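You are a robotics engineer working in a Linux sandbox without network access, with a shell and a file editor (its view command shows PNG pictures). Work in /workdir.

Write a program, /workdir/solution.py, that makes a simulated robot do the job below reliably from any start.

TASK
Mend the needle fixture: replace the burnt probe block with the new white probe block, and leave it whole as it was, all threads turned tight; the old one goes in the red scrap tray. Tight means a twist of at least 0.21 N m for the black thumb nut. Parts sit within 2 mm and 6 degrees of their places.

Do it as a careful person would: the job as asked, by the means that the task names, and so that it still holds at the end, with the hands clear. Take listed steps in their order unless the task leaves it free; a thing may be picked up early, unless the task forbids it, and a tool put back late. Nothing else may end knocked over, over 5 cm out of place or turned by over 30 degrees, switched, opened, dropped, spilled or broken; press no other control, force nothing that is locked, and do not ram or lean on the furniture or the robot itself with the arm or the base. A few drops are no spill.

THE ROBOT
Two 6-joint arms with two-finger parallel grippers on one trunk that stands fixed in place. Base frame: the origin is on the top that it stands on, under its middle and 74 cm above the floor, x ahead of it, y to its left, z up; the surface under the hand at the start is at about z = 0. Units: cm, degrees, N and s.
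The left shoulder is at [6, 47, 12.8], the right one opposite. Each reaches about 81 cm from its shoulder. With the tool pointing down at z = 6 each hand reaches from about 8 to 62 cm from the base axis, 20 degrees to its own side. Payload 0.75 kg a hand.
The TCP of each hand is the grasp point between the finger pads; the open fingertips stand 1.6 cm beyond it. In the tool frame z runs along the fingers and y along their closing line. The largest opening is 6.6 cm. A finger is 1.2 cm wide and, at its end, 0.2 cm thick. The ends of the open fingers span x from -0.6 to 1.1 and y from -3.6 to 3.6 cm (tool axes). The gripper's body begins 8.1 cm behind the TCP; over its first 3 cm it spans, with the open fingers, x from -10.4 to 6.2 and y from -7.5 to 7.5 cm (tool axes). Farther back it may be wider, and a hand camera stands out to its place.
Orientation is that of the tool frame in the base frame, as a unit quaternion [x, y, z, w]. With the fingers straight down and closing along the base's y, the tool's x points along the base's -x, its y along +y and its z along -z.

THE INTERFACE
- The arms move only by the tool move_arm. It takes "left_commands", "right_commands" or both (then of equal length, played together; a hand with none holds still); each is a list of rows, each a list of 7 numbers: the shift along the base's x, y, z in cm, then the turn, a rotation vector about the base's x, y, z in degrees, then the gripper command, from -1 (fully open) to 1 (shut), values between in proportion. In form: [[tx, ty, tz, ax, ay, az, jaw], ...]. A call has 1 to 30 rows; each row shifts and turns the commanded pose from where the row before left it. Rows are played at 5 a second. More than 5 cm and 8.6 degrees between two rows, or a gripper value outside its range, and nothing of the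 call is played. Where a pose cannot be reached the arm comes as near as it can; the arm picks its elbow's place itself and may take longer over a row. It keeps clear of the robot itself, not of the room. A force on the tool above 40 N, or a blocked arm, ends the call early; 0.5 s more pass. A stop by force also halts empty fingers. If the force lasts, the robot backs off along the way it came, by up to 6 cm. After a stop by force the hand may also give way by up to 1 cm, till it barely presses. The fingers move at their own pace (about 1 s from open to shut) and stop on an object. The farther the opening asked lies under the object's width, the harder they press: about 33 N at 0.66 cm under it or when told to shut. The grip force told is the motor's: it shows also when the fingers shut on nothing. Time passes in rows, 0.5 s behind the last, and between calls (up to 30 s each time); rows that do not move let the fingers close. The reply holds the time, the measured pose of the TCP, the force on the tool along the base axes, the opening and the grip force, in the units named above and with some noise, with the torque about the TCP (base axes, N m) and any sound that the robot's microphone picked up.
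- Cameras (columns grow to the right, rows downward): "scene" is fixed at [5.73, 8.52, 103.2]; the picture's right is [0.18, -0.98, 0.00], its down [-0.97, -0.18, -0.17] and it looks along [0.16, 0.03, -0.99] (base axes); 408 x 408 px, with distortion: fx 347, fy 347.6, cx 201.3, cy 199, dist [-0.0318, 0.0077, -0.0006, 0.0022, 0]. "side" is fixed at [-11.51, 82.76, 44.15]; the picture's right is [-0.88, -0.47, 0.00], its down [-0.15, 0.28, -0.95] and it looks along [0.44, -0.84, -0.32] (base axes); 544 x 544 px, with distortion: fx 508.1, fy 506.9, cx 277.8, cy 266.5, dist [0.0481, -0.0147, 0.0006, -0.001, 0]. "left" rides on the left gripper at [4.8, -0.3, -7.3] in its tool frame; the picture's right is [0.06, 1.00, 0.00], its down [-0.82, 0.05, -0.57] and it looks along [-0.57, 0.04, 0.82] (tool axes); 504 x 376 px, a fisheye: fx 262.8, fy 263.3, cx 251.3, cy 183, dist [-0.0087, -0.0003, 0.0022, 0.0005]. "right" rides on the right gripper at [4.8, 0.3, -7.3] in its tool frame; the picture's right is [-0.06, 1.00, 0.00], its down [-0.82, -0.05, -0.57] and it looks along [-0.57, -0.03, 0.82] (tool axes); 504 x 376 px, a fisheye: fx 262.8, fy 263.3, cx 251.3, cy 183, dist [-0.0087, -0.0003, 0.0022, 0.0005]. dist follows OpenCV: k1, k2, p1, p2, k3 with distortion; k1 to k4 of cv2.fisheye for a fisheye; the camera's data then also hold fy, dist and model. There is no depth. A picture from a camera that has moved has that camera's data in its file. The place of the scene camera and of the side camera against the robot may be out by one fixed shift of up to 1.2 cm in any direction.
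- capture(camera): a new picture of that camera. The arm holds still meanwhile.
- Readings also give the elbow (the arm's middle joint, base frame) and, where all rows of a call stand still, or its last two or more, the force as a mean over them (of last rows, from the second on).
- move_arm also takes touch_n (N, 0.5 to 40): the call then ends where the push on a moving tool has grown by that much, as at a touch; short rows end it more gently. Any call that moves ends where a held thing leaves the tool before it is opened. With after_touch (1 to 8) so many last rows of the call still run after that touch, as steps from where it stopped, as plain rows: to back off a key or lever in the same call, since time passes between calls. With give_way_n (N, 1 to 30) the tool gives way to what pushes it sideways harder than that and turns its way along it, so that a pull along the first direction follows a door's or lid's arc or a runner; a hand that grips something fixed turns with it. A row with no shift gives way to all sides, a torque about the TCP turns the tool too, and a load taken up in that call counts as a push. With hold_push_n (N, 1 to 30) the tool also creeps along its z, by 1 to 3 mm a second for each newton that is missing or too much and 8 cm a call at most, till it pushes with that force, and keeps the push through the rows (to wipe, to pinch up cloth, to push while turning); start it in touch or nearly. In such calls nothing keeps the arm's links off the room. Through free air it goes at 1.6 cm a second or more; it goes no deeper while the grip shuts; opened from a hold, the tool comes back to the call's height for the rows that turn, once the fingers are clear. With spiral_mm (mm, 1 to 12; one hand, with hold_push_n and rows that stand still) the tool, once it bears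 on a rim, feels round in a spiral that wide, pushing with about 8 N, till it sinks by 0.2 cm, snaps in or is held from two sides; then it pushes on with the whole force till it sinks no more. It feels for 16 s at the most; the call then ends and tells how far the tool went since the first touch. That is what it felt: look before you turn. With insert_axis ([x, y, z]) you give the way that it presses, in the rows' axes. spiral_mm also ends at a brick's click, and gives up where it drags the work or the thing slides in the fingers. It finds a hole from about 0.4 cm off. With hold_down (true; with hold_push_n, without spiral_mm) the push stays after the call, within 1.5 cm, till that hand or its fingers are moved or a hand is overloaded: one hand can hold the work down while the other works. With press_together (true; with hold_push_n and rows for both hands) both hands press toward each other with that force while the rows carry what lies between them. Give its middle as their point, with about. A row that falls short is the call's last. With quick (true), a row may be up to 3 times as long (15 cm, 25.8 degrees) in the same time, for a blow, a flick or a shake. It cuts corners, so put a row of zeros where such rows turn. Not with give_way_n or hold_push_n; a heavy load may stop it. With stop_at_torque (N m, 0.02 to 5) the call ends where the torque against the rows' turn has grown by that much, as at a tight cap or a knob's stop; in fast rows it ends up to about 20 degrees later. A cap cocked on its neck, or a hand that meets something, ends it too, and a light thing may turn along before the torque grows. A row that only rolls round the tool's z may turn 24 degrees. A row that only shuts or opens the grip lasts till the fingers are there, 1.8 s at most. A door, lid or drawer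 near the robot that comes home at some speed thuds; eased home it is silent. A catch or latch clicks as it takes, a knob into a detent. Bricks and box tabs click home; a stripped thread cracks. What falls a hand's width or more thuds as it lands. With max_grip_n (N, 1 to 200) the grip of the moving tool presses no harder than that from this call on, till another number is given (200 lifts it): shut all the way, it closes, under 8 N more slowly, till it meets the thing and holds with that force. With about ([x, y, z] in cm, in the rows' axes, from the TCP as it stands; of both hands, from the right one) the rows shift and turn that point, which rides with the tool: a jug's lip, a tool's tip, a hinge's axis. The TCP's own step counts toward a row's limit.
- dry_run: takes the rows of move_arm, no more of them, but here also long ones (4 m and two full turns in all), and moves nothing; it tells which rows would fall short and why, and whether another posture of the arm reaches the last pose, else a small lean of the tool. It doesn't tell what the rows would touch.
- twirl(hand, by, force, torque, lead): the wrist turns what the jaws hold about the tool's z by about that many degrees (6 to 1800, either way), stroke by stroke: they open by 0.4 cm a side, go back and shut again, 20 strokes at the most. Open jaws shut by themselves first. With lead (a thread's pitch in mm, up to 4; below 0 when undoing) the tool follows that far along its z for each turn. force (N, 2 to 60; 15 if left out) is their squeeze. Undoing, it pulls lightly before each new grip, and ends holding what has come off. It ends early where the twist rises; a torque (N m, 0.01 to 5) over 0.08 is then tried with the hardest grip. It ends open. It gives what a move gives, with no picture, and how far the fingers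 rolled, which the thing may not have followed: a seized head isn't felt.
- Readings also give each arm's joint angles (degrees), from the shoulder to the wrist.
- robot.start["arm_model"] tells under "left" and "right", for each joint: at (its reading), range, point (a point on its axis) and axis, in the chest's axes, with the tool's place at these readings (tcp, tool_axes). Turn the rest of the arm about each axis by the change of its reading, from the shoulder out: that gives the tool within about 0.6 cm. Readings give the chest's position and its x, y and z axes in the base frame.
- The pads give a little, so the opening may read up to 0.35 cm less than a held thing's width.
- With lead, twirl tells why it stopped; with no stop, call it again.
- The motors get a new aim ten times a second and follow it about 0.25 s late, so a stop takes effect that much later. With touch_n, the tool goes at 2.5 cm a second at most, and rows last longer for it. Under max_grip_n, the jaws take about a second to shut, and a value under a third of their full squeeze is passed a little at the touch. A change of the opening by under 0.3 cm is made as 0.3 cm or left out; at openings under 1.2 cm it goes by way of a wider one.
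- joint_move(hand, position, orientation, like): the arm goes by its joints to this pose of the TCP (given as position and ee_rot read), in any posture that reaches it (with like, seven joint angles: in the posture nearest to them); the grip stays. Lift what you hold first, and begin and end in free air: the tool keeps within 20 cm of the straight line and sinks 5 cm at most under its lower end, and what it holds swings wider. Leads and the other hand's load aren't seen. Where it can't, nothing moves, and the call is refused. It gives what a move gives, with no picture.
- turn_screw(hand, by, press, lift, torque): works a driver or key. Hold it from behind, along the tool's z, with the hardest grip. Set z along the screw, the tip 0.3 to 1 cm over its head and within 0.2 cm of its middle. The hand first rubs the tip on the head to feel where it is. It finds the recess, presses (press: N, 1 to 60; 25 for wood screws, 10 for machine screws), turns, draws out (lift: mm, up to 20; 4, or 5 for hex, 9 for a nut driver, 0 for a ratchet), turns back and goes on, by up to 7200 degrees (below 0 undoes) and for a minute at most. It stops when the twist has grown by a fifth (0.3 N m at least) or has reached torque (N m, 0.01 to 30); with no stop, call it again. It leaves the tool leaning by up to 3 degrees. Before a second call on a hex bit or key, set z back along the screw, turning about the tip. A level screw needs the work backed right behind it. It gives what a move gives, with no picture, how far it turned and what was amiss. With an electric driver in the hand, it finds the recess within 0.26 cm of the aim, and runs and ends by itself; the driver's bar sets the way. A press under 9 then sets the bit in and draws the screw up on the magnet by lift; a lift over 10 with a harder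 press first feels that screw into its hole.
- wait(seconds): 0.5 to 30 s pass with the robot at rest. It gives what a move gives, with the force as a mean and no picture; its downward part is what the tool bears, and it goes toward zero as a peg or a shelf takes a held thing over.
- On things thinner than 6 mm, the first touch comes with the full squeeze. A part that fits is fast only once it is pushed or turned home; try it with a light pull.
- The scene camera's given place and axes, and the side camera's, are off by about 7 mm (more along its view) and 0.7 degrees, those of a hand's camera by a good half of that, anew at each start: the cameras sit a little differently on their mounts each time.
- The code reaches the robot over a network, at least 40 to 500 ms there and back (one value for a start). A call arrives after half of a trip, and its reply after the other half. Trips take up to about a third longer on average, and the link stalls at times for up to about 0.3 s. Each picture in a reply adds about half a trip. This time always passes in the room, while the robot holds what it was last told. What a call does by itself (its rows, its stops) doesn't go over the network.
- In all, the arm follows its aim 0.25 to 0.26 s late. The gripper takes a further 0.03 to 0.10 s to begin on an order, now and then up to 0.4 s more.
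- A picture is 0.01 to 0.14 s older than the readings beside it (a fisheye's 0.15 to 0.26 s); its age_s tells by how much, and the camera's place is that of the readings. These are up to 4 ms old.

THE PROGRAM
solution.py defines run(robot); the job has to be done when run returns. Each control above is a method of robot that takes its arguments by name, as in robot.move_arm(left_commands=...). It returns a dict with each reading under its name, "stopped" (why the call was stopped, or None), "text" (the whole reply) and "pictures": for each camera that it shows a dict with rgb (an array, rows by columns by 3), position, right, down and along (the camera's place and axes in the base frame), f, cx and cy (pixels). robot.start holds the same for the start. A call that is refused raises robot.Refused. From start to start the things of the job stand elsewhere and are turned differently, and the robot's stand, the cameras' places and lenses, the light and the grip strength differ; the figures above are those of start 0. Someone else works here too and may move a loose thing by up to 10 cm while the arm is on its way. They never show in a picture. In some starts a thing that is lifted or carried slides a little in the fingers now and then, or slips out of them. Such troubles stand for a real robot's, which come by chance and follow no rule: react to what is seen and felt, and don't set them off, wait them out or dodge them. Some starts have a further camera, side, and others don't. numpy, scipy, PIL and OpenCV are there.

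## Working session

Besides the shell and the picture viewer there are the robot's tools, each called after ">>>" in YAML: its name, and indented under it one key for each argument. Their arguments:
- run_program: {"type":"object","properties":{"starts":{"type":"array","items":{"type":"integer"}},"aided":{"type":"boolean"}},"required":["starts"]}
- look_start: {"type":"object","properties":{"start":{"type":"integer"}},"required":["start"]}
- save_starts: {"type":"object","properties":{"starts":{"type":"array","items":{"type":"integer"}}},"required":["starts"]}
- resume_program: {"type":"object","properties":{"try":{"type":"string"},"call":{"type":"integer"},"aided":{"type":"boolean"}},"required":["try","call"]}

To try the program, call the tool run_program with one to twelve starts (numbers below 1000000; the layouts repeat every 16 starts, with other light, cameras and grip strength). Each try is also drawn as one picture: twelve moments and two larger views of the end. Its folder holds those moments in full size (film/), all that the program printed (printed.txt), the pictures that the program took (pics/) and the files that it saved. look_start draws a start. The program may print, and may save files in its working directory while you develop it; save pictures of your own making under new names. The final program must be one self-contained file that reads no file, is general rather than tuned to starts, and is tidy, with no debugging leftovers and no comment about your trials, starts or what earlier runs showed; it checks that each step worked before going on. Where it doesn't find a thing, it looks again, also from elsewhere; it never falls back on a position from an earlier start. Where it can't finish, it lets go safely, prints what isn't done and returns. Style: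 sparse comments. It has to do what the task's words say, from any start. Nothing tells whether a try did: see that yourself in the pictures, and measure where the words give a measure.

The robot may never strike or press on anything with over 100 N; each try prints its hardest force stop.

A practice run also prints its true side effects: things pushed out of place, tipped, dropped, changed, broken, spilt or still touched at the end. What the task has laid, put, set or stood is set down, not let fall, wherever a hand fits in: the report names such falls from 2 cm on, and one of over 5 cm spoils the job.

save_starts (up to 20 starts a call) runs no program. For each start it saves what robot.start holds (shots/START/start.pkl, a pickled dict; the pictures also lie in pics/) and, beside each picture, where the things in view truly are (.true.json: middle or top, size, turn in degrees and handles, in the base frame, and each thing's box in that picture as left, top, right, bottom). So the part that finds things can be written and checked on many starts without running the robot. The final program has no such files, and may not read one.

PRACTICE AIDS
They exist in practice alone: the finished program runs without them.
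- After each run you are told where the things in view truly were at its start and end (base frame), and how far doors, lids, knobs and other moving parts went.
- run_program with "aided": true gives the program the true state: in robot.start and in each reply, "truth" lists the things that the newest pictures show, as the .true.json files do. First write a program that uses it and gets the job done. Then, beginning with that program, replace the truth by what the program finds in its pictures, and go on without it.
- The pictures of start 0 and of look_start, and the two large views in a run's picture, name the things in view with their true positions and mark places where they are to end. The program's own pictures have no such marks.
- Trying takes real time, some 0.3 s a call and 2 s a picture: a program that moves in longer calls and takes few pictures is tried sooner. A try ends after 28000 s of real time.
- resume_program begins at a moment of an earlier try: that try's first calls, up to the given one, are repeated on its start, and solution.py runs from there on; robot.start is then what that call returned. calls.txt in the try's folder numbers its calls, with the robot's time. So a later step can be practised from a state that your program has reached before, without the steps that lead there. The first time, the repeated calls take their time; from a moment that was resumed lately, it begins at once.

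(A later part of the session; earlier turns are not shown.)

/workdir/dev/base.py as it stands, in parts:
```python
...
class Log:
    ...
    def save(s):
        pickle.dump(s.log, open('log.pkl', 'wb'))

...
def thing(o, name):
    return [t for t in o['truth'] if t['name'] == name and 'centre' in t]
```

View /workdir/tmp/a.png

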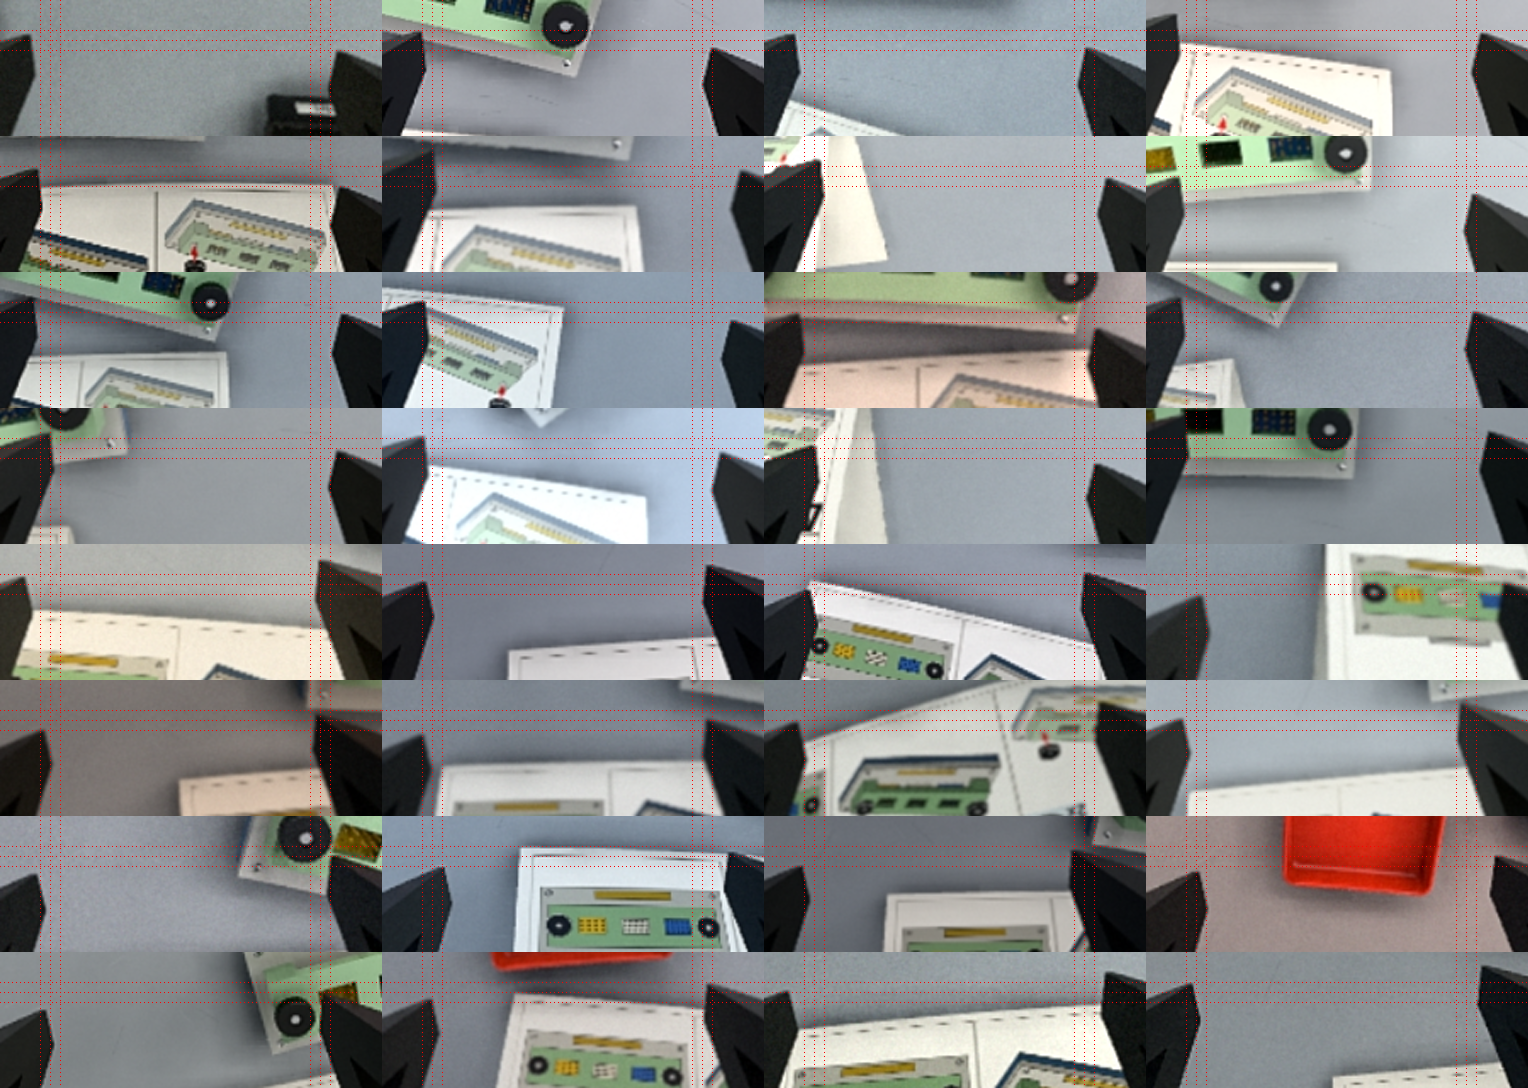

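```bash
cd /workdir; python3 -c "
import pickle,cv2,numpy as np,json
L=pickle.load(open('runs/002_start2/log.pkl','rb'))
caps=[(k['camera'],o['pictures'][k['camera']]) for n,k,o in L if n=='capture']
im=caps[12][1]['rgb'][...,::-1]/255.
im=cv2.resize((im**.5*255).astype(np.uint8),None,fx=3,fy=3,interpolation=cv2.INTER_CUBIC)
for x in range(0,504,50): cv2.putText(im,str(x),(x*3,20),0,.5,(0,0,255)); im[::6,x*3+1]=(0,0,255)
for y in range(0,376,50): cv2.putText(im,str(y),(0,y*3),0,.5,(0,0,255)); im[y*3+1,::6]=(0,0,255)
cv2.imwrite('tmp/a.png',im)
"
```

```text
(no output)
```

View /workdir/tmp/a.png

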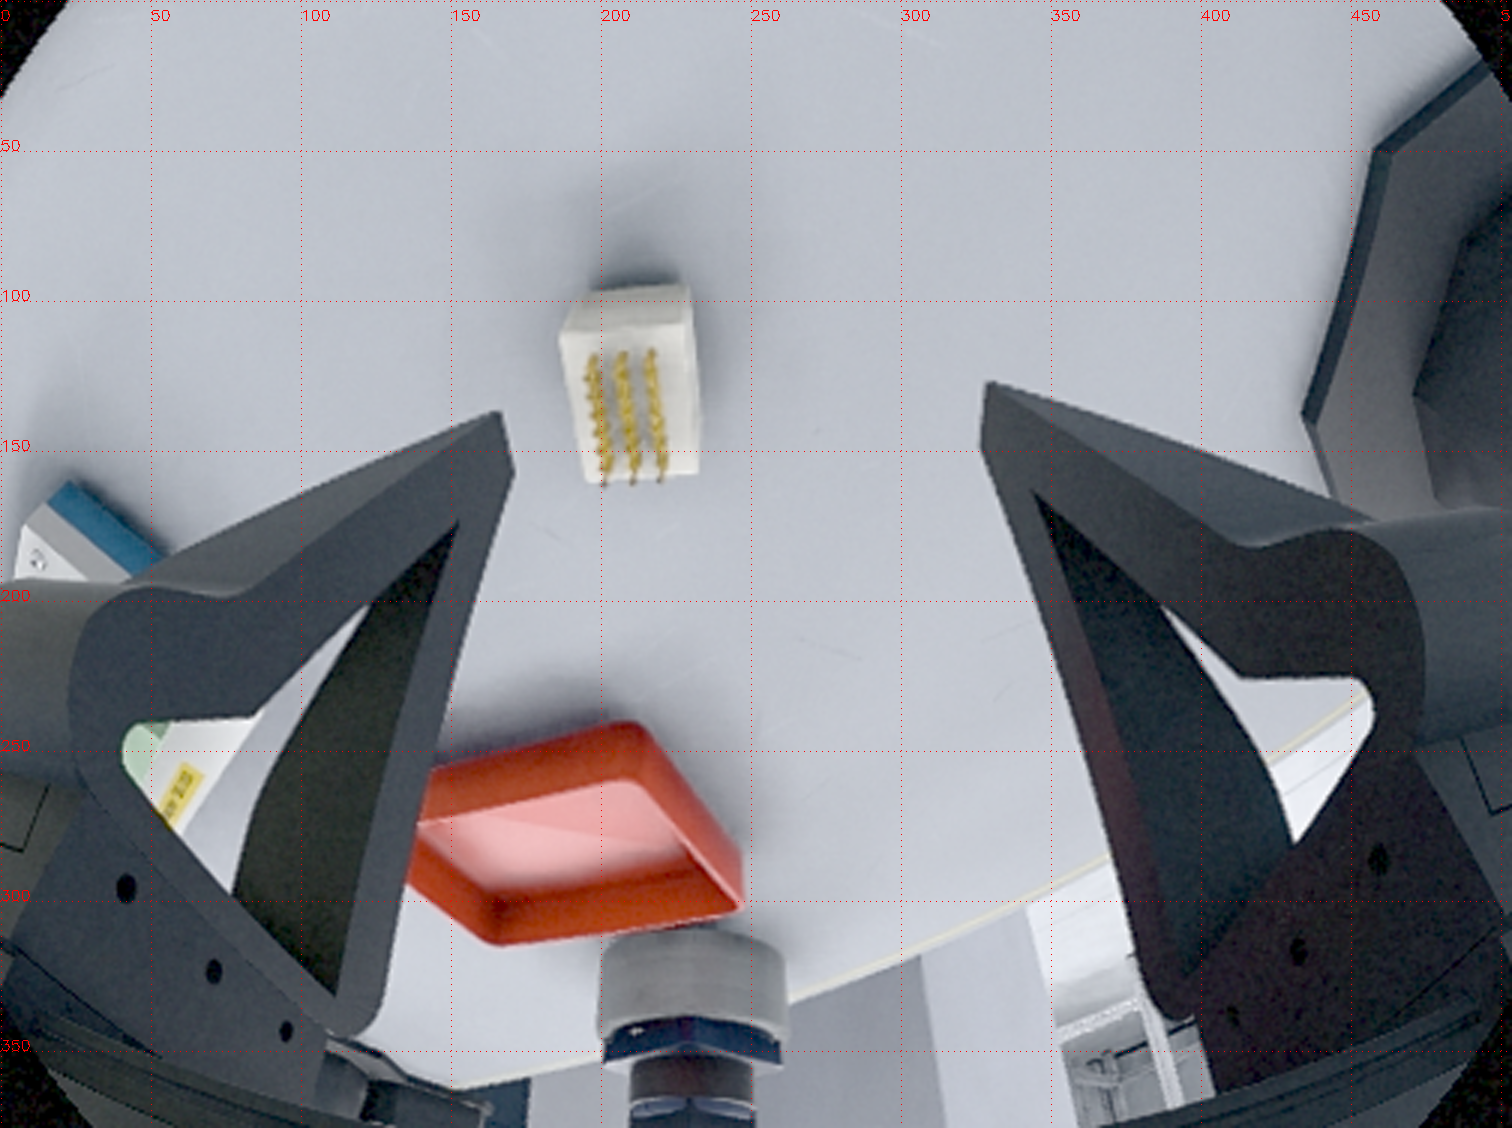

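```bash
cd /workdir; cat > dev/kin.py <<'EOF'
def pose_of(R, p):
    T = np.eye(4)
    T[:3, :3], T[:3, 3] = R, p
    return T

def inv(T):
    return pose_of(T[:3, :3].T, -T[:3, :3].T @ T[:3, 3])

def rot(v):
    return cv2.Rodrigues(np.asarray(v, float))[0]

def rotvec(R):
    return Rot.from_matrix(R).as_rotvec()

def apply(T, P):
    return np.asarray(P, float) @ T[:3, :3].T + T[:3, 3]

def gap(A, B):
    return np.r_[A[:3, 3] - B[:3, 3], rotvec(A[:3, :3] @ B[:3, :3].T)]

def flat(x, y, z, yaw):
    return pose_of(rot([0, 0, yaw]), [x, y, z])

def downward(p, yaw):
    return pose_of(rot([0, 0, yaw]) @ np.diag([-1., 1, -1]), p)

class Chain:
    def __init__(self, start, hand):
        m = start['arm_model'][hand]
        keep = [i for i, a in enumerate(m['axis']) if np.any(a)]
        self.keep = keep
        chest = np.array(start['chest position'])
        self.at = np.radians(m['at'])[keep]
        self.range = np.radians(m['range'])[keep]
        self.point = np.array(m['point'])[keep] + chest
        self.axis = np.array(m['axis'])[keep]
        self.axis /= np.linalg.norm(self.axis, axis=1)[:, None]
        self.tool = pose_of(Rot.from_matrix(np.array(m['tool_axes']).T).as_matrix(), np.array(m['tcp']) + chest)

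    def frames(self, q):
        T, pts, axes = np.eye(4), [], []
        for p, a, d in zip(self.point, self.axis, q - self.at):
            pts.append(apply(T, p))
            axes.append(T[:3, :3] @ a)
            R = rot(a * d)
            T = T @ pose_of(R, p - R @ p)
        return T @ self.tool, np.array(pts), np.array(axes)

    def forward(self, q):
        return self.frames(q)[0]

    def jacobian(self, q):
        T, pts, axes = self.frames(q)
        return T, np.vstack([np.cross(axes, T[:3, 3] - pts).T, axes.T])

    def solve(self, T, q):
        q = np.array(q, float)
        for _ in range(40):
            F, J = self.jacobian(q)
            e = gap(T, F)
            if np.abs(e * [1, 1, 1, 30, 30, 30]).max() < 1e-3:
                break
            J, e = J * np.c_[[1, 1, 1, 30, 30, 30]], e * [1, 1, 1, 30, 30, 30]
            d = np.linalg.solve(J.T @ J + 0.05 * np.eye(6), J.T @ e)
            q += d * min(1, 0.4 / np.abs(d).max())
        return q
EOF
cat > dev/e2.py <<'EOF'
def reading(o, h):
    return pose_of(Rot.from_quat(o[h + '_ee_rot']).as_matrix(), o[h + '_position'])

class A2:
    def __init__(s, r, h):
        s.r, s.h = r, h; s.c = Chain(r.start, h); s.cmd = reading(r.last, h); s.jaw = -1; s.q = s.c.at.copy()
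    def rows(s, T, step=3):
        g = gap(T, s.cmd); g[3:] = np.degrees(g[3:])
        n = max(1, int(np.ceil(max(np.linalg.norm(g[:3]) / step, np.linalg.norm(g[3:]) / 8))))
        s.cmd = T; s.q = s.c.solve(T, s.q)
        return [[*map(float, g / n), s.jaw]] * n
    def go(s, T, extra=0, tag=''):
        rows = s.rows(T) + [[0] * 6 + [s.jaw]] * extra
        for i in range(0, len(rows), 30):
            o = s.r.move_arm(**{s.h + '_commands': rows[i:i + 30]})
        o['cmd'] = T; o['tag'] = tag; o['hand'] = s.h
        if o['stopped'] or 'reach' in o['text']: print(s.h, o['stopped'], o['text'])
        return o

def run(robot):
    r = Log(robot)
    try:
        fx = thing(robot.start, 'green guide plate')[0]; c = np.array(fx['centre']); yaw = np.radians(fx['yaw'])
        arms = {h: A2(r, h) for h in ('left', 'right')}
        park = {'left': downward([27, 34, 18], np.radians(-30)), 'right': downward([27, -34, 18], np.radians(30))}
        for h, a in arms.items():
            a.go(downward([27, a.cmd[1, 3], 22], 0)); a.go(park[h], 3)
        r.capture(camera='scene')
        rng = np.random.default_rng(int(abs(c[0] * 10)))
        for h, a in arms.items():
            for j in (-1, -0.6, 0, 0.5, 1, -1):
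                a.jaw = j; a.go(a.cmd, 3, 'width'); r.capture(camera=h)
            sh = np.array([6, 47 if h == 'left' else -47])
            n = 0
            for k in range(400):
                z = rng.uniform(12, 19)
                p = c[:2] + rng.uniform(-13, 13, 2) * (1 if k < 100 else 2.0)
                if not (18 < p[0] < 35 and 25 < np.linalg.norm(p - sh) < 62 - 0.45 * z - 2): continue
                head = np.arctan2(*(p - sh)[::-1])
                to = np.arctan2(*(c[:2] - p)[::-1])
                y = head + rng.uniform(-1.3, 1.3)
                if np.linalg.norm(c[:2] - p) > 8 and np.cos(y - to) < 0.8: continue
                a.go(downward([*p, z], y), 3, 'view'); r.capture(camera=h)
                n += 1
                if n == 9: break
            p = sh + (c[:2] - sh) / np.linalg.norm(c[:2] - sh) * min(50, np.linalg.norm(c[:2] - sh))
            head = np.arctan2(*(p - sh)[::-1])
            a.go(downward([*p, 14], head), 3)
            q0 = a.q.copy()
            amp = np.radians([1.0, 1.5, 2.0, 3, 3, 3])
            for f in [.25, .5, .75, 1, .75, .5, .25, 0, -.25, -.5, -.75, -1, -.75, -.5, -.25, 0, .25, .5, .75, 1]:
                a.go(a.c.forward(q0 + f * amp), 0, 'tri')
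                if h == 'left' and f in (1, -1, 0, .5, -.5): r.capture(camera=h)
            for k in range(5):
                o = r.wait(seconds=2 if k < 3 else 10); o['cmd'] = a.cmd; o['tag'] = 'wait'; o['hand'] = h
            a.go(park[h], 3)
    finally:
        r.save()
EOF
(echo "import cv2"; cat dev/base.py dev/kin.py dev/e2.py) > solution.py
```

```text
(no output)
```

>>> run_program:
  starts: [0,2,5,13]
  aided: true

```text
start 0: the program ran to its end; ended at 177 s after 129 calls; force stops 0; side effects: none; picture: runs/003_start0/film.png
truly, at the start (base frame, cm): needle fixture middle [28.0, 20.5, 3.5], turned -90.0 degrees; blue probe block middle [27.7, 25.5, 3.9], turned -90.0 degrees; white probe block middle [20.7, 0.4, 2.1], turned -17.0 degrees; yellow probe block middle [27.7, 15.5, 3.9], turned -90.0 degrees; green guide plate middle [27.7, 20.5, 4.3], turned -90.0 degrees; black thumb nut middle [27.7, 29.3, 6.4], turned -90.0 degrees; black thumb nut middle [27.7, 11.7, 6.4], turned -90.0 degrees; burnt probe block middle [27.7, 20.5, 3.9], turned -90.0 degrees; red scrap tray top [21.9, -22.4, 0.4], turned -136.0 degrees; fixture leaflet middle [51.0, 3.0, 13.3], turned -94.0 degrees; red scrap tray middle [21.9, -22.4, 1.4], turned -136.0 degrees; needle bin middle [58.5, 57.0, 3.0], turned -90.0 degrees
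truly, at the end (base frame, cm): needle fixture middle [28.0, 20.5, 3.5], turned -90.0 degrees; blue probe block middle [27.7, 25.5, 3.9], turned -90.0 degrees; white probe block middle [20.7, 0.4, 2.1], turned -17.0 degrees; yellow probe block middle [27.7, 15.5, 3.9], turned -90.0 degrees; green guide plate middle [27.7, 20.5, 4.3], turned -90.0 degrees; black thumb nut middle [27.7, 29.3, 6.4], turned -90.0 degrees; black thumb nut middle [27.7, 11.7, 6.4], turned -90.0 degrees; burnt probe block middle [27.7, 20.5, 3.9], turned -90.0 degrees; red scrap tray top [21.9, -22.4, 0.4], turned -136.0 degrees; red scrap tray middle [21.9, -22.4, 1.4], turned -136.0 degrees; fixture leaflet middle [51.0, 3.0, 13.3], turned -94.0 degrees; needle bin middle [58.5, 57.0, 3.0], turned -90.0 degrees

start 2: the program ran to its end; ended at 178 s after 129 calls; force stops 0; side effects: none; picture: runs/003_start2/film.png
truly, at the start (base frame, cm): needle fixture middle [31.6, 3.8, 3.5], turned -90.0 degrees; blue probe block middle [31.3, 8.8, 3.9], turned -90.0 degrees; white probe block middle [24.2, -23.4, 2.1], turned 140.0 degrees; yellow probe block middle [31.3, -1.2, 3.9], turned -90.0 degrees; green guide plate middle [31.3, 3.8, 4.3], turned -90.0 degrees; black thumb nut middle [31.3, 12.6, 6.4], turned -90.0 degrees; black thumb nut middle [31.3, -5.0, 6.4], turned -90.0 degrees; burnt probe block middle [31.3, 3.8, 3.9], turned -90.0 degrees; red scrap tray top [13.7, -6.3, 0.4], turned -112.0 degrees; fixture leaflet middle [55.7, -12.8, 13.3], turned -106.0 degrees; red scrap tray middle [13.7, -6.3, 1.4], turned -112.0 degrees
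truly, at the end (base frame, cm): needle fixture middle [31.6, 3.8, 3.5], turned -90.0 degrees; blue probe block middle [31.3, 8.8, 3.9], turned -90.0 degrees; white probe block middle [24.2, -23.4, 2.1], turned 140.0 degrees; yellow probe block middle [31.3, -1.2, 3.9], turned -90.0 degrees; green guide plate middle [31.3, 3.8, 4.3], turned -90.0 degrees; black thumb nut middle [31.3, 12.6, 6.4], turned -90.0 degrees; black thumb nut middle [31.3, -5.0, 6.4], turned -90.0 degrees; burnt probe block middle [31.3, 3.8, 3.9], turned -90.0 degrees; red scrap tray top [13.7, -6.3, 0.4], turned -112.0 degrees; red scrap tray middle [13.7, -6.3, 1.4], turned -112.0 degrees; fixture leaflet middle [55.7, -12.8, 13.3], turned -106.0 degrees; needle bin middle [63.5, 42.0, 3.0], turned -90.0 degrees

start 5: the program ran to its end; ended at 215 s after 129 calls; force stops 0; side effects: none; picture: runs/003_start5/film.png
truly, at the start (base frame, cm): needle fixture middle [34.2, 1.5, 3.5], turned -98.0 degrees; blue probe block middle [34.5, 6.5, 3.9], turned -98.0 degrees; white probe block middle [32.5, -21.9, 2.1], turned 46.0 degrees; yellow probe block middle [33.1, -3.4, 3.9], turned -98.0 degrees; green guide plate middle [33.8, 1.5, 4.3], turned -98.0 degrees; black thumb nut middle [35.0, 10.3, 6.4], turned -98.0 degrees; black thumb nut middle [32.6, -7.2, 6.4], turned -98.0 degrees; burnt probe block middle [33.8, 1.5, 3.9], turned -98.0 degrees; red scrap tray top [15.9, -15.3, 0.4], turned -125.0 degrees; red scrap tray middle [15.9, -15.3, 1.4], turned -125.0 degrees; fixture leaflet middle [54.7, -8.0, 13.3], turned -89.0 degrees
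truly, at the end (base frame, cm): needle fixture middle [34.2, 1.5, 3.5], turned -98.0 degrees; blue probe block middle [34.5, 6.5, 3.9], turned -98.0 degrees; white probe block middle [32.5, -21.9, 2.1], turned 46.0 degrees; yellow probe block middle [33.1, -3.4, 3.9], turned -98.0 degrees; green guide plate middle [33.8, 1.5, 4.3], turned -98.0 degrees; black thumb nut middle [35.0, 10.3, 6.4], turned -98.0 degrees; black thumb nut middle [32.6, -7.2, 6.4], turned -98.0 degrees; burnt probe block middle [33.8, 1.5, 3.9], turned -98.0 degrees; red scrap tray top [15.9, -15.3, 0.4], turned -125.0 degrees; red scrap tray middle [15.9, -15.3, 1.4], turned -125.0 degrees; needle bin middle [58.5, 42.0, 3.0], turned -90.0 degrees; fixture leaflet middle [54.7, -8.0, 13.3], turned -89.0 degrees

start 13: the program ran to its end; ended at 216 s after 129 calls; force stops 0; side effects: none; picture: runs/003_start13/film.png
truly, at the start (base frame, cm): needle fixture middle [28.4, 8.3, 3.5], turned -135.0 degrees; blue probe block middle [31.7, 12.1, 3.9], turned -135.0 degrees; white probe block middle [17.3, -24.1, 2.1], turned -89.0 degrees; yellow probe block middle [24.5, 5.1, 3.9], turned -135.0 degrees; green guide plate middle [28.1, 8.6, 4.3], turned -135.0 degrees; black thumb nut middle [34.4, 14.8, 6.4], turned -135.0 degrees; black thumb nut middle [21.8, 2.4, 6.4], turned -135.0 degrees; burnt probe block middle [28.1, 8.6, 3.9], turned -135.0 degrees; red scrap tray top [34.5, -15.7, 0.4], turned 95.0 degrees; red scrap tray middle [34.5, -15.7, 1.4], turned 95.0 degrees; fixture leaflet middle [53.7, -0.3, 13.3], turned -93.0 degrees
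truly, at the end (base frame, cm): needle fixture middle [28.4, 8.3, 3.5], turned -135.0 degrees; blue probe block middle [31.7, 12.1, 3.9], turned -135.0 degrees; white probe block middle [17.3, -24.1, 2.1], turned -89.0 degrees; yellow probe block middle [24.5, 5.1, 3.9], turned -135.0 degrees; green guide plate middle [28.1, 8.6, 4.3], turned -135.0 degrees; black thumb nut middle [34.4, 14.8, 6.4], turned -135.0 degrees; black thumb nut middle [21.8, 2.4, 6.4], turned -135.0 degrees; burnt probe block middle [28.1, 8.6, 3.9], turned -135.0 degrees; red scrap tray top [34.5, -15.7, 0.4], turned 95.0 degrees; red scrap tray middle [34.5, -15.7, 1.4], turned 95.0 degrees; needle bin middle [58.5, 47.0, 3.0], turned -90.0 degrees; fixture leaflet middle [53.7, -0.3, 13.3], turned -93.0 degrees
```

```bash
cd /workdir; cat runs/003_*/printed.txt | head; python3 -c "import matplotlib" ; cat > dev/an1.py <<'EOF'
import cv2,sys
exec(open('/workdir/dev/base.py').read()); exec(open('/workdir/dev/kin.py').read())
np.set_printoptions(precision=2,suppress=True,linewidth=200)
def reading(o, h):
    return pose_of(Rot.from_quat(o[h + '_ee_rot']).as_matrix(), o[h + '_position'])
for s,hh in ((2,'left'),(5,'right')):
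    L=pickle.load(open(f'/workdir/runs/003_start{s}/log.pkl','rb'))
    C={h:Chain(L[0][2],h) for h in ('left','right')}
    q0=None
    for n,k,o in L:
        if 'cmd' in o and o['hand']==hh:
            h=o['hand'];c=C[h]; qr=np.radians(o[h+'_joint angles'])[c.keep]
            q=c.solve(reading(o,h),qr); qc=c.solve(o['cmd'],qr)
            if o['tag']=='tri' and q0 is None: q0=qc
            if o['tag']=='width': continue
            print(s,h,o['tag'],o['time_s'],'q-qc',np.degrees(q-qc),'ik-read',np.degrees(q-qr) if q0 is None else np.degrees(q-q0),'F',o[h+'_contact_force'])
EOF
python3 dev/an1.py
```

```text
2 left  1.2 q-qc [-0.32  1.61 -0.96  0.06  0.84 -0.43] ik-read [-0.    0.02 -0.06 -0.    0.05  0.04] F [2.8, -3.7, 2.2]
2 left  4.2 q-qc [-0.53  0.28 -1.21  0.81  1.66 -0.78] ik-read [ 0.02 -0.01 -0.04 -0.08  0.   -0.07] F [2.3, -2.7, 1.6]
2 left view 22.0 q-qc [-0.77 -0.06 -0.66  1.14  1.17 -0.57] ik-read [-0.02 -0.04 -0.02  0.03 -0.06 -0.14] F [-2.1, 4.6, -1.6]
2 left view 24.3 q-qc [-0.2   1.25 -0.34  0.22  0.21 -0.41] ik-read [-0.05 -0.02 -0.08  0.05  0.04 -0.07] F [1.6, -3.6, -0.4]
2 left view 26.2 q-qc [ 0.15 -1.14  0.95  0.1  -0.16 -0.37] ik-read [ 0.01 -0.04  0.03  0.03 -0.01 -0.05] F [-2.8, 5.8, -1.7]
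2 left view 28.0 q-qc [ 0.32 -0.77  0.75  0.06 -0.07  0.08] ik-read [-0.    0.04 -0.04 -0.    0.13  0.02] F [-2.8, 4.6, -1.5]
2 left view 31.1 q-qc [-0.33  1.35 -1.18  1.14  1.22 -0.18] ik-read [ 0.03  0.02 -0.01  0.03  0.01 -0.01] F [2.1, -3.6, -0.4]
2 left view 33.3 q-qc [-0.06 -0.64  0.19  0.9   0.51 -0.56] ik-read [-0.05  0.05 -0.01  0.11  0.05 -0.1 ] F [-2.3, 5.2, -2.3]
2 left view 35.8 q-qc [-0.28 -0.86  0.38 -0.24  0.15 -0.62] ik-read [ 0.02 -0.   -0.09 -0.1   0.07 -0.07] F [-1.4, 4.7, -2.1]
2 left view 37.8 q-qc [-0.09 -1.09  0.32  0.45  0.08  0.07] ik-read [ 0.03 -0.08  0.1   0.07 -0.06  0.04] F [-0.3, 0.8, 0.1]
2 left view 39.6 q-qc [ 0.02 -0.85  0.78  0.52 -0.37  0.43] ik-read [-0.06 -0.03  0.05  0.04 -0.03  0.04] F [-2.3, 4.8, -0.6]
2 left  41.5 q-qc [-0.09 -0.45 -0.64  0.97  0.93  0.07] ik-read [ 0.04  0.04 -0.13 -0.03  0.07 -0.08] F [0.0, -0.9, 1.6]
2 left tri 42.3 q-qc [-0.24 -0.54 -0.89  0.65  0.85 -0.13] ik-read [-0.24 -0.54 -0.89  0.65  0.85 -0.13] F [0.2, 0.3, 0.9]
2 left tri 43.2 q-qc [-0.48 -0.78 -0.31  0.84  0.45 -0.42] ik-read [-0.23 -0.4   0.19  1.59  1.2   0.33] F [0.5, -0.7, 1.1]
2 left tri 44.2 q-qc [-0.55 -0.69 -0.5   0.81  0.77 -0.51] ik-read [-0.05  0.06  0.5   2.31  2.27  0.99] F [-0.4, 1.4, 0.4]
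2 left tri 45.0 q-qc [-0.49 -0.84 -0.47  0.73  0.47 -0.27] ik-read [0.26 0.28 1.03 2.98 2.72 1.98] F [0.5, -0.3, 1.6]
2 left tri 45.9 q-qc [-0.24 -0.42  0.16  1.03  0.77  0.28] ik-read [0.26 0.33 1.16 2.53 2.27 1.78] F [-0.9, 2.9, 0.2]
2 left tri 46.8 q-qc [-0.01  0.05 -0.05  0.9   1.2   0.14] ik-read [0.24 0.43 0.45 1.65 1.95 0.89] F [-2.5, 4.0, -1.0]
2 left tri 47.7 q-qc [ 0.06  0.4  -0.31  1.    1.25  0.29] ik-read [ 0.06  0.4  -0.31  1.    1.25  0.29] F [-1.3, 1.6, -0.7]
2 left tri 48.5 q-qc [ 0.08  0.75 -0.31  0.98  1.25  0.34] ik-read [-0.17  0.37 -0.81  0.23  0.5  -0.41] F [-0.8, 1.5, 0.0]
2 left tri 49.5 q-qc [ 0.05  1.18 -0.26  1.05  1.45  0.28] ik-read [-0.45  0.43 -1.26 -0.45 -0.05 -1.22] F [-1.0, 0.3, -0.9]
2 left tri 50.3 q-qc [-0.02  1.59 -0.04  0.97  1.21 -0.27] ik-read [-0.77  0.46 -1.53 -1.28 -1.04 -2.52] F [-0.3, 0.5, -2.2]
2 left tri 51.2 q-qc [-0.11  1.47  0.51  1.16  0.61 -0.22] ik-read [-1.11 -0.03 -1.49 -1.84 -2.39 -3.22] F [2.7, -2.6, -1.0]
2 left tri 52.2 q-qc [0.06 1.74 0.49 1.12 0.98 0.09] ik-read [-1.19 -0.13 -2.01 -2.63 -2.77 -3.66] F [-0.1, 0.1, -2.1]
2 left tri 53.2 q-qc [-0.26  1.33  0.05  0.83  0.09 -0.51] ik-read [-1.26 -0.17 -1.95 -2.17 -2.91 -3.51] F [3.7, -5.4, 0.3]
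2 left tri 54.0 q-qc [-0.41  0.91 -0.15  0.76  0.16 -0.64] ik-read [-1.16 -0.22 -1.65 -1.49 -2.09 -2.89] F [1.4, -3.0, 0.2]
2 left tri 55.0 q-qc [-0.18  0.41 -0.1   0.79 -0.02 -0.29] ik-read [-0.68 -0.34 -1.1  -0.71 -1.52 -1.79] F [1.9, -3.6, 1.3]
2 left tri 55.8 q-qc [-0.28  0.11 -0.03  0.67 -0.06 -0.43] ik-read [-0.53 -0.26 -0.53 -0.08 -0.81 -1.18] F [0.7, -2.9, 0.8]
2 left tri 56.8 q-qc [-0.42 -0.29  0.07  0.72  0.   -0.6 ] ik-read [-0.42 -0.29  0.07  0.72  0.   -0.6 ] F [0.8, -1.1, 1.6]
2 left tri 57.5 q-qc [-0.29 -0.75  0.21  0.53 -0.18 -0.49] ik-read [-0.04 -0.38  0.71  1.28  0.57  0.26] F [1.4, -0.9, 1.6]
2 left tri 58.5 q-qc [-0.43 -0.89  0.08  0.54  0.15 -0.55] ik-read [ 0.07 -0.14  1.08  2.04  1.65  0.95] F [0.2, -0.4, 2.3]
2 left tri 59.3 q-qc [-0.5  -1.16  0.7   0.72 -0.39 -0.45] ik-read [ 0.25 -0.03  2.2   2.97  1.86  1.8 ] F [1.0, -0.6, 0.3]
2 left wait 62.0 q-qc [-0.42 -1.1   0.83  0.66 -0.27 -0.26] ik-read [0.33 0.03 2.33 2.91 1.98 1.99] F [0.4, -0.1, 1.2]
2 left wait 64.6 q-qc [-0.42 -1.06  0.89  0.72 -0.27 -0.27] ik-read [0.33 0.07 2.39 2.97 1.98 1.98] F [-0.4, -0.3, 0.3]
2 left wait 67.2 q-qc [-0.38 -1.03  0.89  0.68 -0.14 -0.32] ik-read [0.37 0.1  2.39 2.93 2.11 1.93] F [-1.3, 1.9, 0.5]
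2 left wait 77.9 q-qc [-0.34 -0.83  0.83  0.71 -0.02 -0.18] ik-read [0.41 0.3  2.33 2.96 2.23 2.07] F [-0.8, 1.8, -0.6]
2 left wait 88.5 q-qc [-0.4  -0.68  0.8   0.83  0.06 -0.25] ik-read [0.35 0.44 2.3  3.08 2.31 2.  ] F [-0.9, 1.0, 0.1]
2 left  91.8 q-qc [-0.63  0.34 -1.48  0.91  1.36 -0.67] ik-read [-28.77 -50.2   54.18   0.16  -5.39   0.34] F [3.0, -2.2, 0.6]
5 right  5.9 q-qc [-0.35  1.29 -0.74  0.16  0.41 -0.36] ik-read [-0.1  -0.   -0.06 -0.    0.06 -0.05] F [3.0, 2.3, 1.7]
5 right  8.5 q-qc [-0.7   0.52 -0.82  0.65  1.3  -0.82] ik-read [-0.04  0.07  0.01  0.05 -0.02 -0.01] F [3.6, 2.0, 1.8]
5 right view 131.9 q-qc [-0.3  -0.65  1.63  0.56 -1.09 -0.23] ik-read [-0.08 -0.06  0.14  0.08 -0.14 -0.02] F [-1.5, -5.7, -1.7]
5 right view 135.1 q-qc [-0.05  1.66 -0.69  1.02  1.32 -0.16] ik-read [ 0.05  0.02 -0.05 -0.01  0.07  0.02] F [3.5, 4.5, 0.8]
5 right view 139.3 q-qc [-0.04  0.11  1.01 -0.26 -0.35 -0.16] ik-read [-0.05  0.04 -0.09 -0.02  0.05 -0.01] F [1.4, 0.2, -0.2]
5 right view 141.9 q-qc [ 0.09 -0.82  1.14 -0.32 -0.44 -0.07] ik-read [ 0.01  0.07 -0.01 -0.08 -0.06 -0.07] F [-0.9, -5.9, -2.0]
5 right view 145.2 q-qc [-0.37 -0.68  0.23  0.84  0.32 -0.45] ik-read [-0.06  0.06 -0.04  0.03  0.   -0.08] F [1.1, 1.2, 1.5]
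5 right view 149.0 q-qc [-0.41  0.5  -0.78  0.97  1.75 -0.06] ik-read [-0.03 -0.08  0.08  0.02 -0.01  0.02] F [-3.0, -6.0, -2.9]
5 right view 152.8 q-qc [-0.26  1.33  0.13  0.83  0.69 -1.02] ik-read [ 0.04  0.01 -0.07 -0.07  0.16  0.08] F [3.2, 5.0, -0.1]
5 right view 155.2 q-qc [-0.5   1.22  0.11  0.81  0.31 -0.52] ik-read [ 0.05  0.05  0.04 -0.09  0.01  0.1 ] F [3.2, 4.9, 0.2]
5 right view 157.4 q-qc [-0.3   1.33  0.56  0.81  0.16 -0.65] ik-read [-0.05  0.09 -0.09  0.01  0.01  0.02] F [0.0, 0.5, -2.8]
5 right  159.9 q-qc [-0.09 -0.59  0.77  0.78  0.03 -0.22] ik-read [-0.02  0.01  0.05 -0.02  0.01  0.03] F [-3.3, -5.4, -1.8]
5 right tri 161.0 q-qc [-0.37 -0.74  0.37  0.97 -0.12 -0.7 ] ik-read [-0.37 -0.74  0.37  0.97 -0.12 -0.7 ] F [0.0, -1.6, 0.1]
5 right tri 162.0 q-qc [-0.38 -0.53 -0.03  0.55  0.09 -0.46] ik-read [-0.13 -0.16  0.47  1.3   0.84  0.29] F [0.2, -0.6, -0.3]
5 right tri 163.2 q-qc [-0.28 -0.67  0.08  0.41 -0.13 -0.49] ik-read [0.22 0.08 1.08 1.91 1.37 1.01] F [0.6, 0.4, 2.2]
5 right tri 164.2 q-qc [-0.24 -0.74  0.15  0.37 -0.04 -0.44] ik-read [0.51 0.39 1.65 2.62 2.21 1.81] F [-0.2, 0.6, 0.8]
5 right tri 165.3 q-qc [-0.13 -0.34  0.63  0.96  0.53 -0.28] ik-read [0.37 0.41 1.63 2.46 2.03 1.22] F [-3.3, -4.3, -1.1]
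5 right tri 166.3 q-qc [-0.05  0.04  0.93  0.81  0.28 -0.17] ik-read [0.2  0.42 1.43 1.56 1.03 0.58] F [-2.0, -4.2, -1.5]
5 right tri 167.4 q-qc [-0.18  0.42  0.9   1.11  0.22 -0.13] ik-read [-0.18  0.42  0.9   1.11  0.22 -0.13] F [-0.3, -1.4, -1.6]
5 right tri 168.4 q-qc [-0.03  0.78  0.86  0.78  0.16  0.09] ik-read [-0.28  0.4   0.36  0.03 -0.59 -0.66] F [-0.7, -3.8, -1.5]
5 right tri 169.5 q-qc [ 0.19  1.1   1.24  0.68 -0.15  0.2 ] ik-read [-0.31  0.35  0.24 -0.82 -1.65 -1.3 ] F [0.0, 0.9, -0.9]
5 right tri 170.5 q-qc [-0.07  1.53  0.81  0.86  0.48 -0.28] ik-read [-0.82  0.4  -0.69 -1.39 -1.77 -2.53] F [-0.6, -1.1, -1.5]
5 right tri 171.6 q-qc [-0.15  1.85  0.93  1.32  0.38 -0.14] ik-read [-1.15  0.35 -1.07 -1.68 -2.62 -3.14] F [-0.3, -0.2, -1.8]
5 right tri 172.6 q-qc [-0.    1.85  1.    1.01  0.42  0.02] ik-read [-1.25 -0.02 -1.5  -2.74 -3.33 -3.73] F [-0.2, 0.5, -2.5]
5 right tri 173.7 q-qc [-0.23  1.33  0.58  0.81 -0.43 -0.6 ] ik-read [-1.23 -0.17 -1.42 -2.19 -3.43 -3.6 ] F [3.8, 4.9, 0.5]
5 right tri 174.7 q-qc [-0.39  0.85  1.05  0.7  -0.83 -0.74] ik-read [-1.14 -0.27 -0.45 -1.55 -3.08 -2.99] F [3.6, 5.0, 0.8]
5 right tri 175.8 q-qc [-0.5   0.5   0.77  0.76 -0.57 -0.91] ik-read [-1.   -0.25 -0.23 -0.74 -2.07 -2.41] F [2.4, 4.1, 1.8]
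5 right tri 176.9 q-qc [-0.47  0.15  0.63  0.48 -0.4  -0.84] ik-read [-0.72 -0.23  0.13 -0.27 -1.15 -1.59] F [0.3, 3.3, 1.1]
5 right tri 177.9 q-qc [-0.28 -0.26  0.79  0.43 -0.58 -0.43] ik-read [-0.28 -0.26  0.79  0.43 -0.58 -0.43] F [1.3, 1.7, 0.3]
5 right tri 179.0 q-qc [-0.38 -0.65  0.86  0.59 -0.84 -0.6 ] ik-read [-0.13 -0.27  1.36  1.34 -0.09  0.15] F [-0.8, 1.3, 1.1]
5 right tri 180.0 q-qc [-0.19 -0.64  0.36  0.41 -0.44 -0.47] ik-read [0.31 0.11 1.36 1.91 1.06 1.03] F [0.9, 1.2, 1.6]
5 right tri 181.0 q-qc [-0.29 -0.53  0.05  0.52 -0.1  -0.6 ] ik-read [0.46 0.59 1.55 2.77 2.15 1.65] F [-0.2, 0.3, 1.1]
5 right wait 183.9 q-qc [-0.18 -0.35  0.03  0.62  0.08 -0.4 ] ik-read [0.57 0.78 1.53 2.87 2.33 1.85] F [-0.4, 1.0, 1.1]
5 right wait 186.8 q-qc [-0.14 -0.28  0.04  0.59  0.16 -0.36] ik-read [0.61 0.85 1.54 2.84 2.41 1.89] F [0.0, 0.2, 0.7]
5 right wait 189.6 q-qc [-0.17 -0.25  0.14  0.64  0.13 -0.4 ] ik-read [0.58 0.87 1.64 2.89 2.38 1.85] F [0.9, -1.7, 0.8]
5 right wait 200.4 q-qc [-0.09 -0.13  0.3   0.57  0.16 -0.48] ik-read [0.66 0.99 1.8  2.82 2.41 1.77] F [-0.2, -1.2, 0.4]
5 right wait 211.3 q-qc [-0.1  -0.07  0.4   0.63  0.1  -0.5 ] ik-read [0.65 1.06 1.9  2.88 2.35 1.75] F [-0.6, -1.3, 0.1]
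5 right  214.9 q-qc [-0.34  0.48 -0.5   0.75  0.51 -0.59] ik-read [-29.   -50.04  55.15   0.    -6.23   0.43] F [2.8, 2.5, 1.0]Traceback (most recent call last):
  File "<string>", line 1, in <module>
    import matplotlib
ModuleNotFoundError: No module named 'matplotlib'
```

```bash
cd /workdir; cat > dev/an1.py <<'EOF'
import cv2,sys
exec(open('/workdir/dev/base.py').read()); exec(open('/workdir/dev/kin.py').read())
np.set_printoptions(precision=2,suppress=True,linewidth=200)
def reading(o, h):
    return pose_of(Rot.from_quat(o[h + '_ee_rot']).as_matrix(), o[h + '_position'])
for s,hh in ((0,'left'),(13,'left')):
    L=pickle.load(open(f'/workdir/runs/003_start{s}/log.pkl','rb'))
    C={h:Chain(L[0][2],h) for h in ('left','right')}
    q0=None
    for n,k,o in L:
        if 'cmd' in o and o['hand']==hh:
            h=o['hand'];c=C[h]; qr=np.radians(o[h+'_joint angles'])[c.keep]
            q=c.solve(reading(o,h),qr); qc=c.solve(o['cmd'],qr)
            if o['tag']=='tri' and q0 is None: q0=qc; T0=o['cmd']
            if q0 is None: continue
            g=gap(reading(o,h),o['cmd']); g[3:]*=57.3
            print(o['tag'],o['time_s'],'cmd',o['cmd'][:3,3]-T0[:3,3],'err',g,'q-qc',np.degrees(q-qc))
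EOF
python3 dev/an1.py
```

```text
tri 47.2 cmd [0. 0. 0.] err [ 0.01  0.27  0.39 -0.32 -0.54  0.17] q-qc [-0.17 -0.96  0.35 -0.23  0.02  0.06]
tri 48.0 cmd [-0.63  0.15 -0.44] err [ 0.07  0.14  0.64 -0.63 -0.71  0.06] q-qc [-0.15 -1.08 -0.02 -0.17  0.16 -0.03]
tri 49.1 cmd [-1.27  0.31 -0.87] err [ 0.01  0.15  0.59 -0.81 -0.82  0.07] q-qc [-0.09 -1.29  0.3  -0.14 -0.15  0.01]
tri 49.9 cmd [-1.91  0.48 -1.27] err [ 0.16  0.15  0.6  -0.8  -1.    0.06] q-qc [-0.21 -1.23  0.18 -0.3  -0.2  -0.05]
tri 50.8 cmd [-1.27  0.31 -0.87] err [-0.35  0.4   0.1   0.33  0.31  0.15] q-qc [ 0.02 -0.72  0.7   0.04  0.47  0.17]
tri 51.6 cmd [-0.63  0.15 -0.44] err [-0.46  0.5  -0.31  0.67  0.71  0.41] q-qc [-0.02 -0.4   1.16  0.17  0.19  0.34]
tri 52.6 cmd [0. 0. 0.] err [-0.48  0.5  -0.55  1.12  0.93  0.  ] q-qc [0.09 0.02 1.12 0.02 0.32 0.09]
tri 53.4 cmd [ 0.63 -0.14  0.46] err [-0.52  0.39 -0.75  1.26  1.05  0.27] q-qc [0.25 0.34 1.12 0.03 0.18 0.51]
tri 54.4 cmd [ 1.26 -0.28  0.95] err [-0.46  0.36 -0.91  1.47  1.39 -0.02] q-qc [0.12 0.74 0.92 0.15 0.35 0.06]
tri 55.2 cmd [ 1.88 -0.4   1.45] err [-0.56  0.33 -0.94  1.24  1.69  0.29] q-qc [0.08 0.66 1.02 0.52 0.35 0.22]
tri 56.2 cmd [ 2.5  -0.52  1.98] err [-0.54  0.34 -1.11  1.67  1.54  0.01] q-qc [0.27 0.87 1.07 0.1  0.33 0.24]
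tri 57.0 cmd [ 3.11 -0.63  2.52] err [-0.45  0.38 -1.11  1.48  1.56  0.22] q-qc [0.05 0.8  1.1  0.23 0.25 0.2 ]
tri 58.0 cmd [ 2.5  -0.52  1.98] err [ 0.04  0.17 -0.52  0.46  0.35 -0.42] q-qc [-0.24  0.42  0.51  0.02 -0.38 -0.65]
tri 58.8 cmd [ 1.88 -0.4   1.45] err [ 0.22  0.26 -0.22  0.08 -0.17  0.13] q-qc [-0.45 -0.02  0.46 -0.18 -0.5  -0.26]
tri 59.8 cmd [ 1.26 -0.28  0.95] err [ 0.17  0.17  0.12 -0.25 -0.33  0.07] q-qc [-0.35 -0.35  0.2  -0.09 -0.25 -0.25]
tri 60.6 cmd [ 0.63 -0.14  0.46] err [ 0.22 -0.02  0.45 -0.81 -0.63 -0.14] q-qc [-0.28 -0.61 -0.17  0.03 -0.25 -0.42]
tri 61.6 cmd [0. 0. 0.] err [ 0.33  0.1   0.42 -0.93 -0.76  0.07] q-qc [-0.53 -0.76  0.05 -0.01 -0.48 -0.47]
tri 62.4 cmd [-0.63  0.15 -0.44] err [ 0.33  0.09  0.55 -0.63 -0.97 -0.2 ] q-qc [-0.31 -0.77 -0.22 -0.4  -0.1  -0.39]
tri 63.4 cmd [-1.27  0.31 -0.87] err [ 0.31  0.15  0.62 -0.75 -0.97  0.21] q-qc [-0.4  -1.01 -0.1  -0.32 -0.07 -0.09]
tri 64.2 cmd [-1.91  0.48 -1.27] err [ 0.33  0.16  0.47 -0.61 -0.84  0.05] q-qc [-0.44 -0.81 -0.05 -0.32 -0.13 -0.28]
wait 66.9 cmd [-1.91  0.48 -1.27] err [ 0.25  0.2   0.4  -0.3  -0.72  0.04] q-qc [-0.32 -0.71 -0.   -0.42  0.04 -0.14]
wait 69.5 cmd [-1.91  0.48 -1.27] err [ 0.21  0.22  0.36 -0.15 -0.66  0.03] q-qc [-0.26 -0.66  0.02 -0.46  0.11 -0.06]
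wait 72.1 cmd [-1.91  0.48 -1.27] err [ 0.19  0.24  0.31 -0.21 -0.51  0.04] q-qc [-0.35 -0.64  0.11 -0.31  0.06 -0.2 ]
wait 82.7 cmd [-1.91  0.48 -1.27] err [ 0.12  0.28  0.24  0.03 -0.24  0.04] q-qc [-0.33 -0.5   0.11 -0.25  0.27 -0.19]
wait 93.3 cmd [-1.91  0.48 -1.27] err [ 0.09  0.28  0.19  0.14 -0.29  0.03] q-qc [-0.23 -0.47  0.18 -0.35  0.22 -0.07]
 95.5 cmd [-0.07 13.36  4.46] err [ 0.16 -0.25 -0.07 -0.19  0.17 -0.02] q-qc [ 0.09  0.57 -0.35  0.26 -0.18  0.03]
tri 56.0 cmd [0. 0. 0.] err [ 0.11  0.16  0.58 -0.93  0.6   0.12] q-qc [-0.67 -0.72 -0.04  0.98  0.27 -0.73]
tri 57.0 cmd [-0.63  0.2  -0.52] err [ 0.12 -0.02  0.73 -1.02  0.19  0.1 ] q-qc [-0.43 -0.69 -0.39  0.66  0.3  -0.45]
tri 58.5 cmd [-1.26  0.42 -1.02] err [ 0.22  0.    0.71 -1.31  0.16  0.25] q-qc [-0.61 -0.82 -0.18  0.77 -0.04 -0.53]
tri 59.5 cmd [-1.9   0.64 -1.49] err [ 0.18 -0.01  0.66 -0.92  0.29  0.07] q-qc [-0.51 -0.57 -0.45  0.65  0.39 -0.58]
tri 61.0 cmd [-1.26  0.42 -1.02] err [-0.27  0.19  0.11  0.12  1.07  0.43] q-qc [-0.23 -0.2   0.15  0.9   0.68  0.02]
tri 62.0 cmd [-0.63  0.2  -0.52] err [-0.44  0.32 -0.33  0.69  1.6   0.03] q-qc [-0.18  0.13  0.54  1.05  0.73 -0.36]
tri 63.4 cmd [0. 0. 0.] err [-0.45  0.32 -0.57  0.99  1.88  0.05] q-qc [-0.21  0.49  0.45  1.15  0.86 -0.38]
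tri 64.5 cmd [ 0.63 -0.19  0.54] err [-0.47  0.28 -0.86  1.4   1.97  0.18] q-qc [-0.11  0.9   0.35  1.02  0.95 -0.12]
tri 65.9 cmd [ 1.26 -0.38  1.09] err [-0.36  0.3  -1.14  1.69  2.13  0.21] q-qc [-0.24  1.27  0.28  1.    0.99 -0.22]
tri 66.9 cmd [ 1.88 -0.55  1.67] err [-0.39  0.18 -1.34  1.57  2.54  0.27] q-qc [-0.3   1.56  0.19  1.42  0.89 -0.29]
tri 68.5 cmd [ 2.5  -0.71  2.27] err [-0.26  0.06 -1.29  1.43  2.3  -0.02] q-qc [-0.31  1.66 -0.12  1.29  0.85 -0.55]
tri 69.7 cmd [ 3.12 -0.86  2.88] err [-0.29  0.18 -1.41  1.87  2.64 -0.05] q-qc [-0.39  1.8  -0.17  1.37  1.3  -0.68]
tri 71.2 cmd [ 2.5  -0.71  2.27] err [ 0.21 -0.   -0.61  0.49  1.39 -0.19] q-qc [-0.66  1.16 -0.62  1.03  0.57 -1.02]
tri 72.3 cmd [ 1.88 -0.55  1.67] err [ 0.12 -0.08 -0.28 -0.01  1.21 -0.16] q-qc [-0.55  0.76 -0.62  1.1   0.46 -0.9 ]
tri 73.7 cmd [ 1.26 -0.38  1.09] err [ 0.13 -0.02 -0.05 -0.17  0.97 -0.22] q-qc [-0.56  0.4  -0.52  0.96  0.45 -0.94]
tri 74.8 cmd [ 0.63 -0.19  0.54] err [ 0.13  0.05  0.09 -0.38  0.49  0.18] q-qc [-0.45 -0.05 -0.1   0.62  0.06 -0.39]
tri 76.2 cmd [0. 0. 0.] err [ 0.21  0.02  0.43 -0.79  0.39  0.12] q-qc [-0.57 -0.32 -0.35  0.73  0.19 -0.59]
tri 77.2 cmd [-0.63  0.2  -0.52] err [ 0.16  0.02  0.61 -1.17  0.4   0.01] q-qc [-0.61 -0.68 -0.16  0.91  0.05 -0.79]
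tri 78.7 cmd [-1.26  0.42 -1.02] err [ 0.15 -0.08  0.74 -1.02  0.   -0.02] q-qc [-0.35 -0.65 -0.51  0.48  0.28 -0.46]
tri 79.7 cmd [-1.9   0.64 -1.49] err [ 0.2  -0.05  0.74 -1.17  0.29  0.24] q-qc [-0.57 -0.67 -0.46  0.79  0.28 -0.5 ]
wait 82.9 cmd [-1.9   0.64 -1.49] err [ 0.08  0.01  0.6  -0.96  0.44  0.23] q-qc [-0.48 -0.65 -0.2   0.82  0.25 -0.43]
wait 85.7 cmd [-1.9   0.64 -1.49] err [ 0.07  0.05  0.54 -0.9   0.54  0.18] q-qc [-0.52 -0.63 -0.11  0.88  0.24 -0.54]
wait 88.5 cmd [-1.9   0.64 -1.49] err [ 0.04  0.07  0.49 -0.69  0.69  0.17] q-qc [-0.51 -0.49 -0.19  0.9   0.45 -0.53]
wait 99.2 cmd [-1.9   0.64 -1.49] err [-0.02  0.11  0.33 -0.54  0.73  0.17] q-qc [-0.45 -0.44  0.04  0.87  0.31 -0.48]
wait 110.0 cmd [-1.9   0.64 -1.49] err [-0.05  0.12  0.25 -0.33  0.88  0.16] q-qc [-0.44 -0.27 -0.03  0.89  0.47 -0.47]
 113.2 cmd [-0.47 25.21  4.54] err [ 0.16 -0.15  0.31 -0.46  0.95  0.2 ] q-qc [-0.61  0.71 -1.19  0.89  1.06 -0.54]
```

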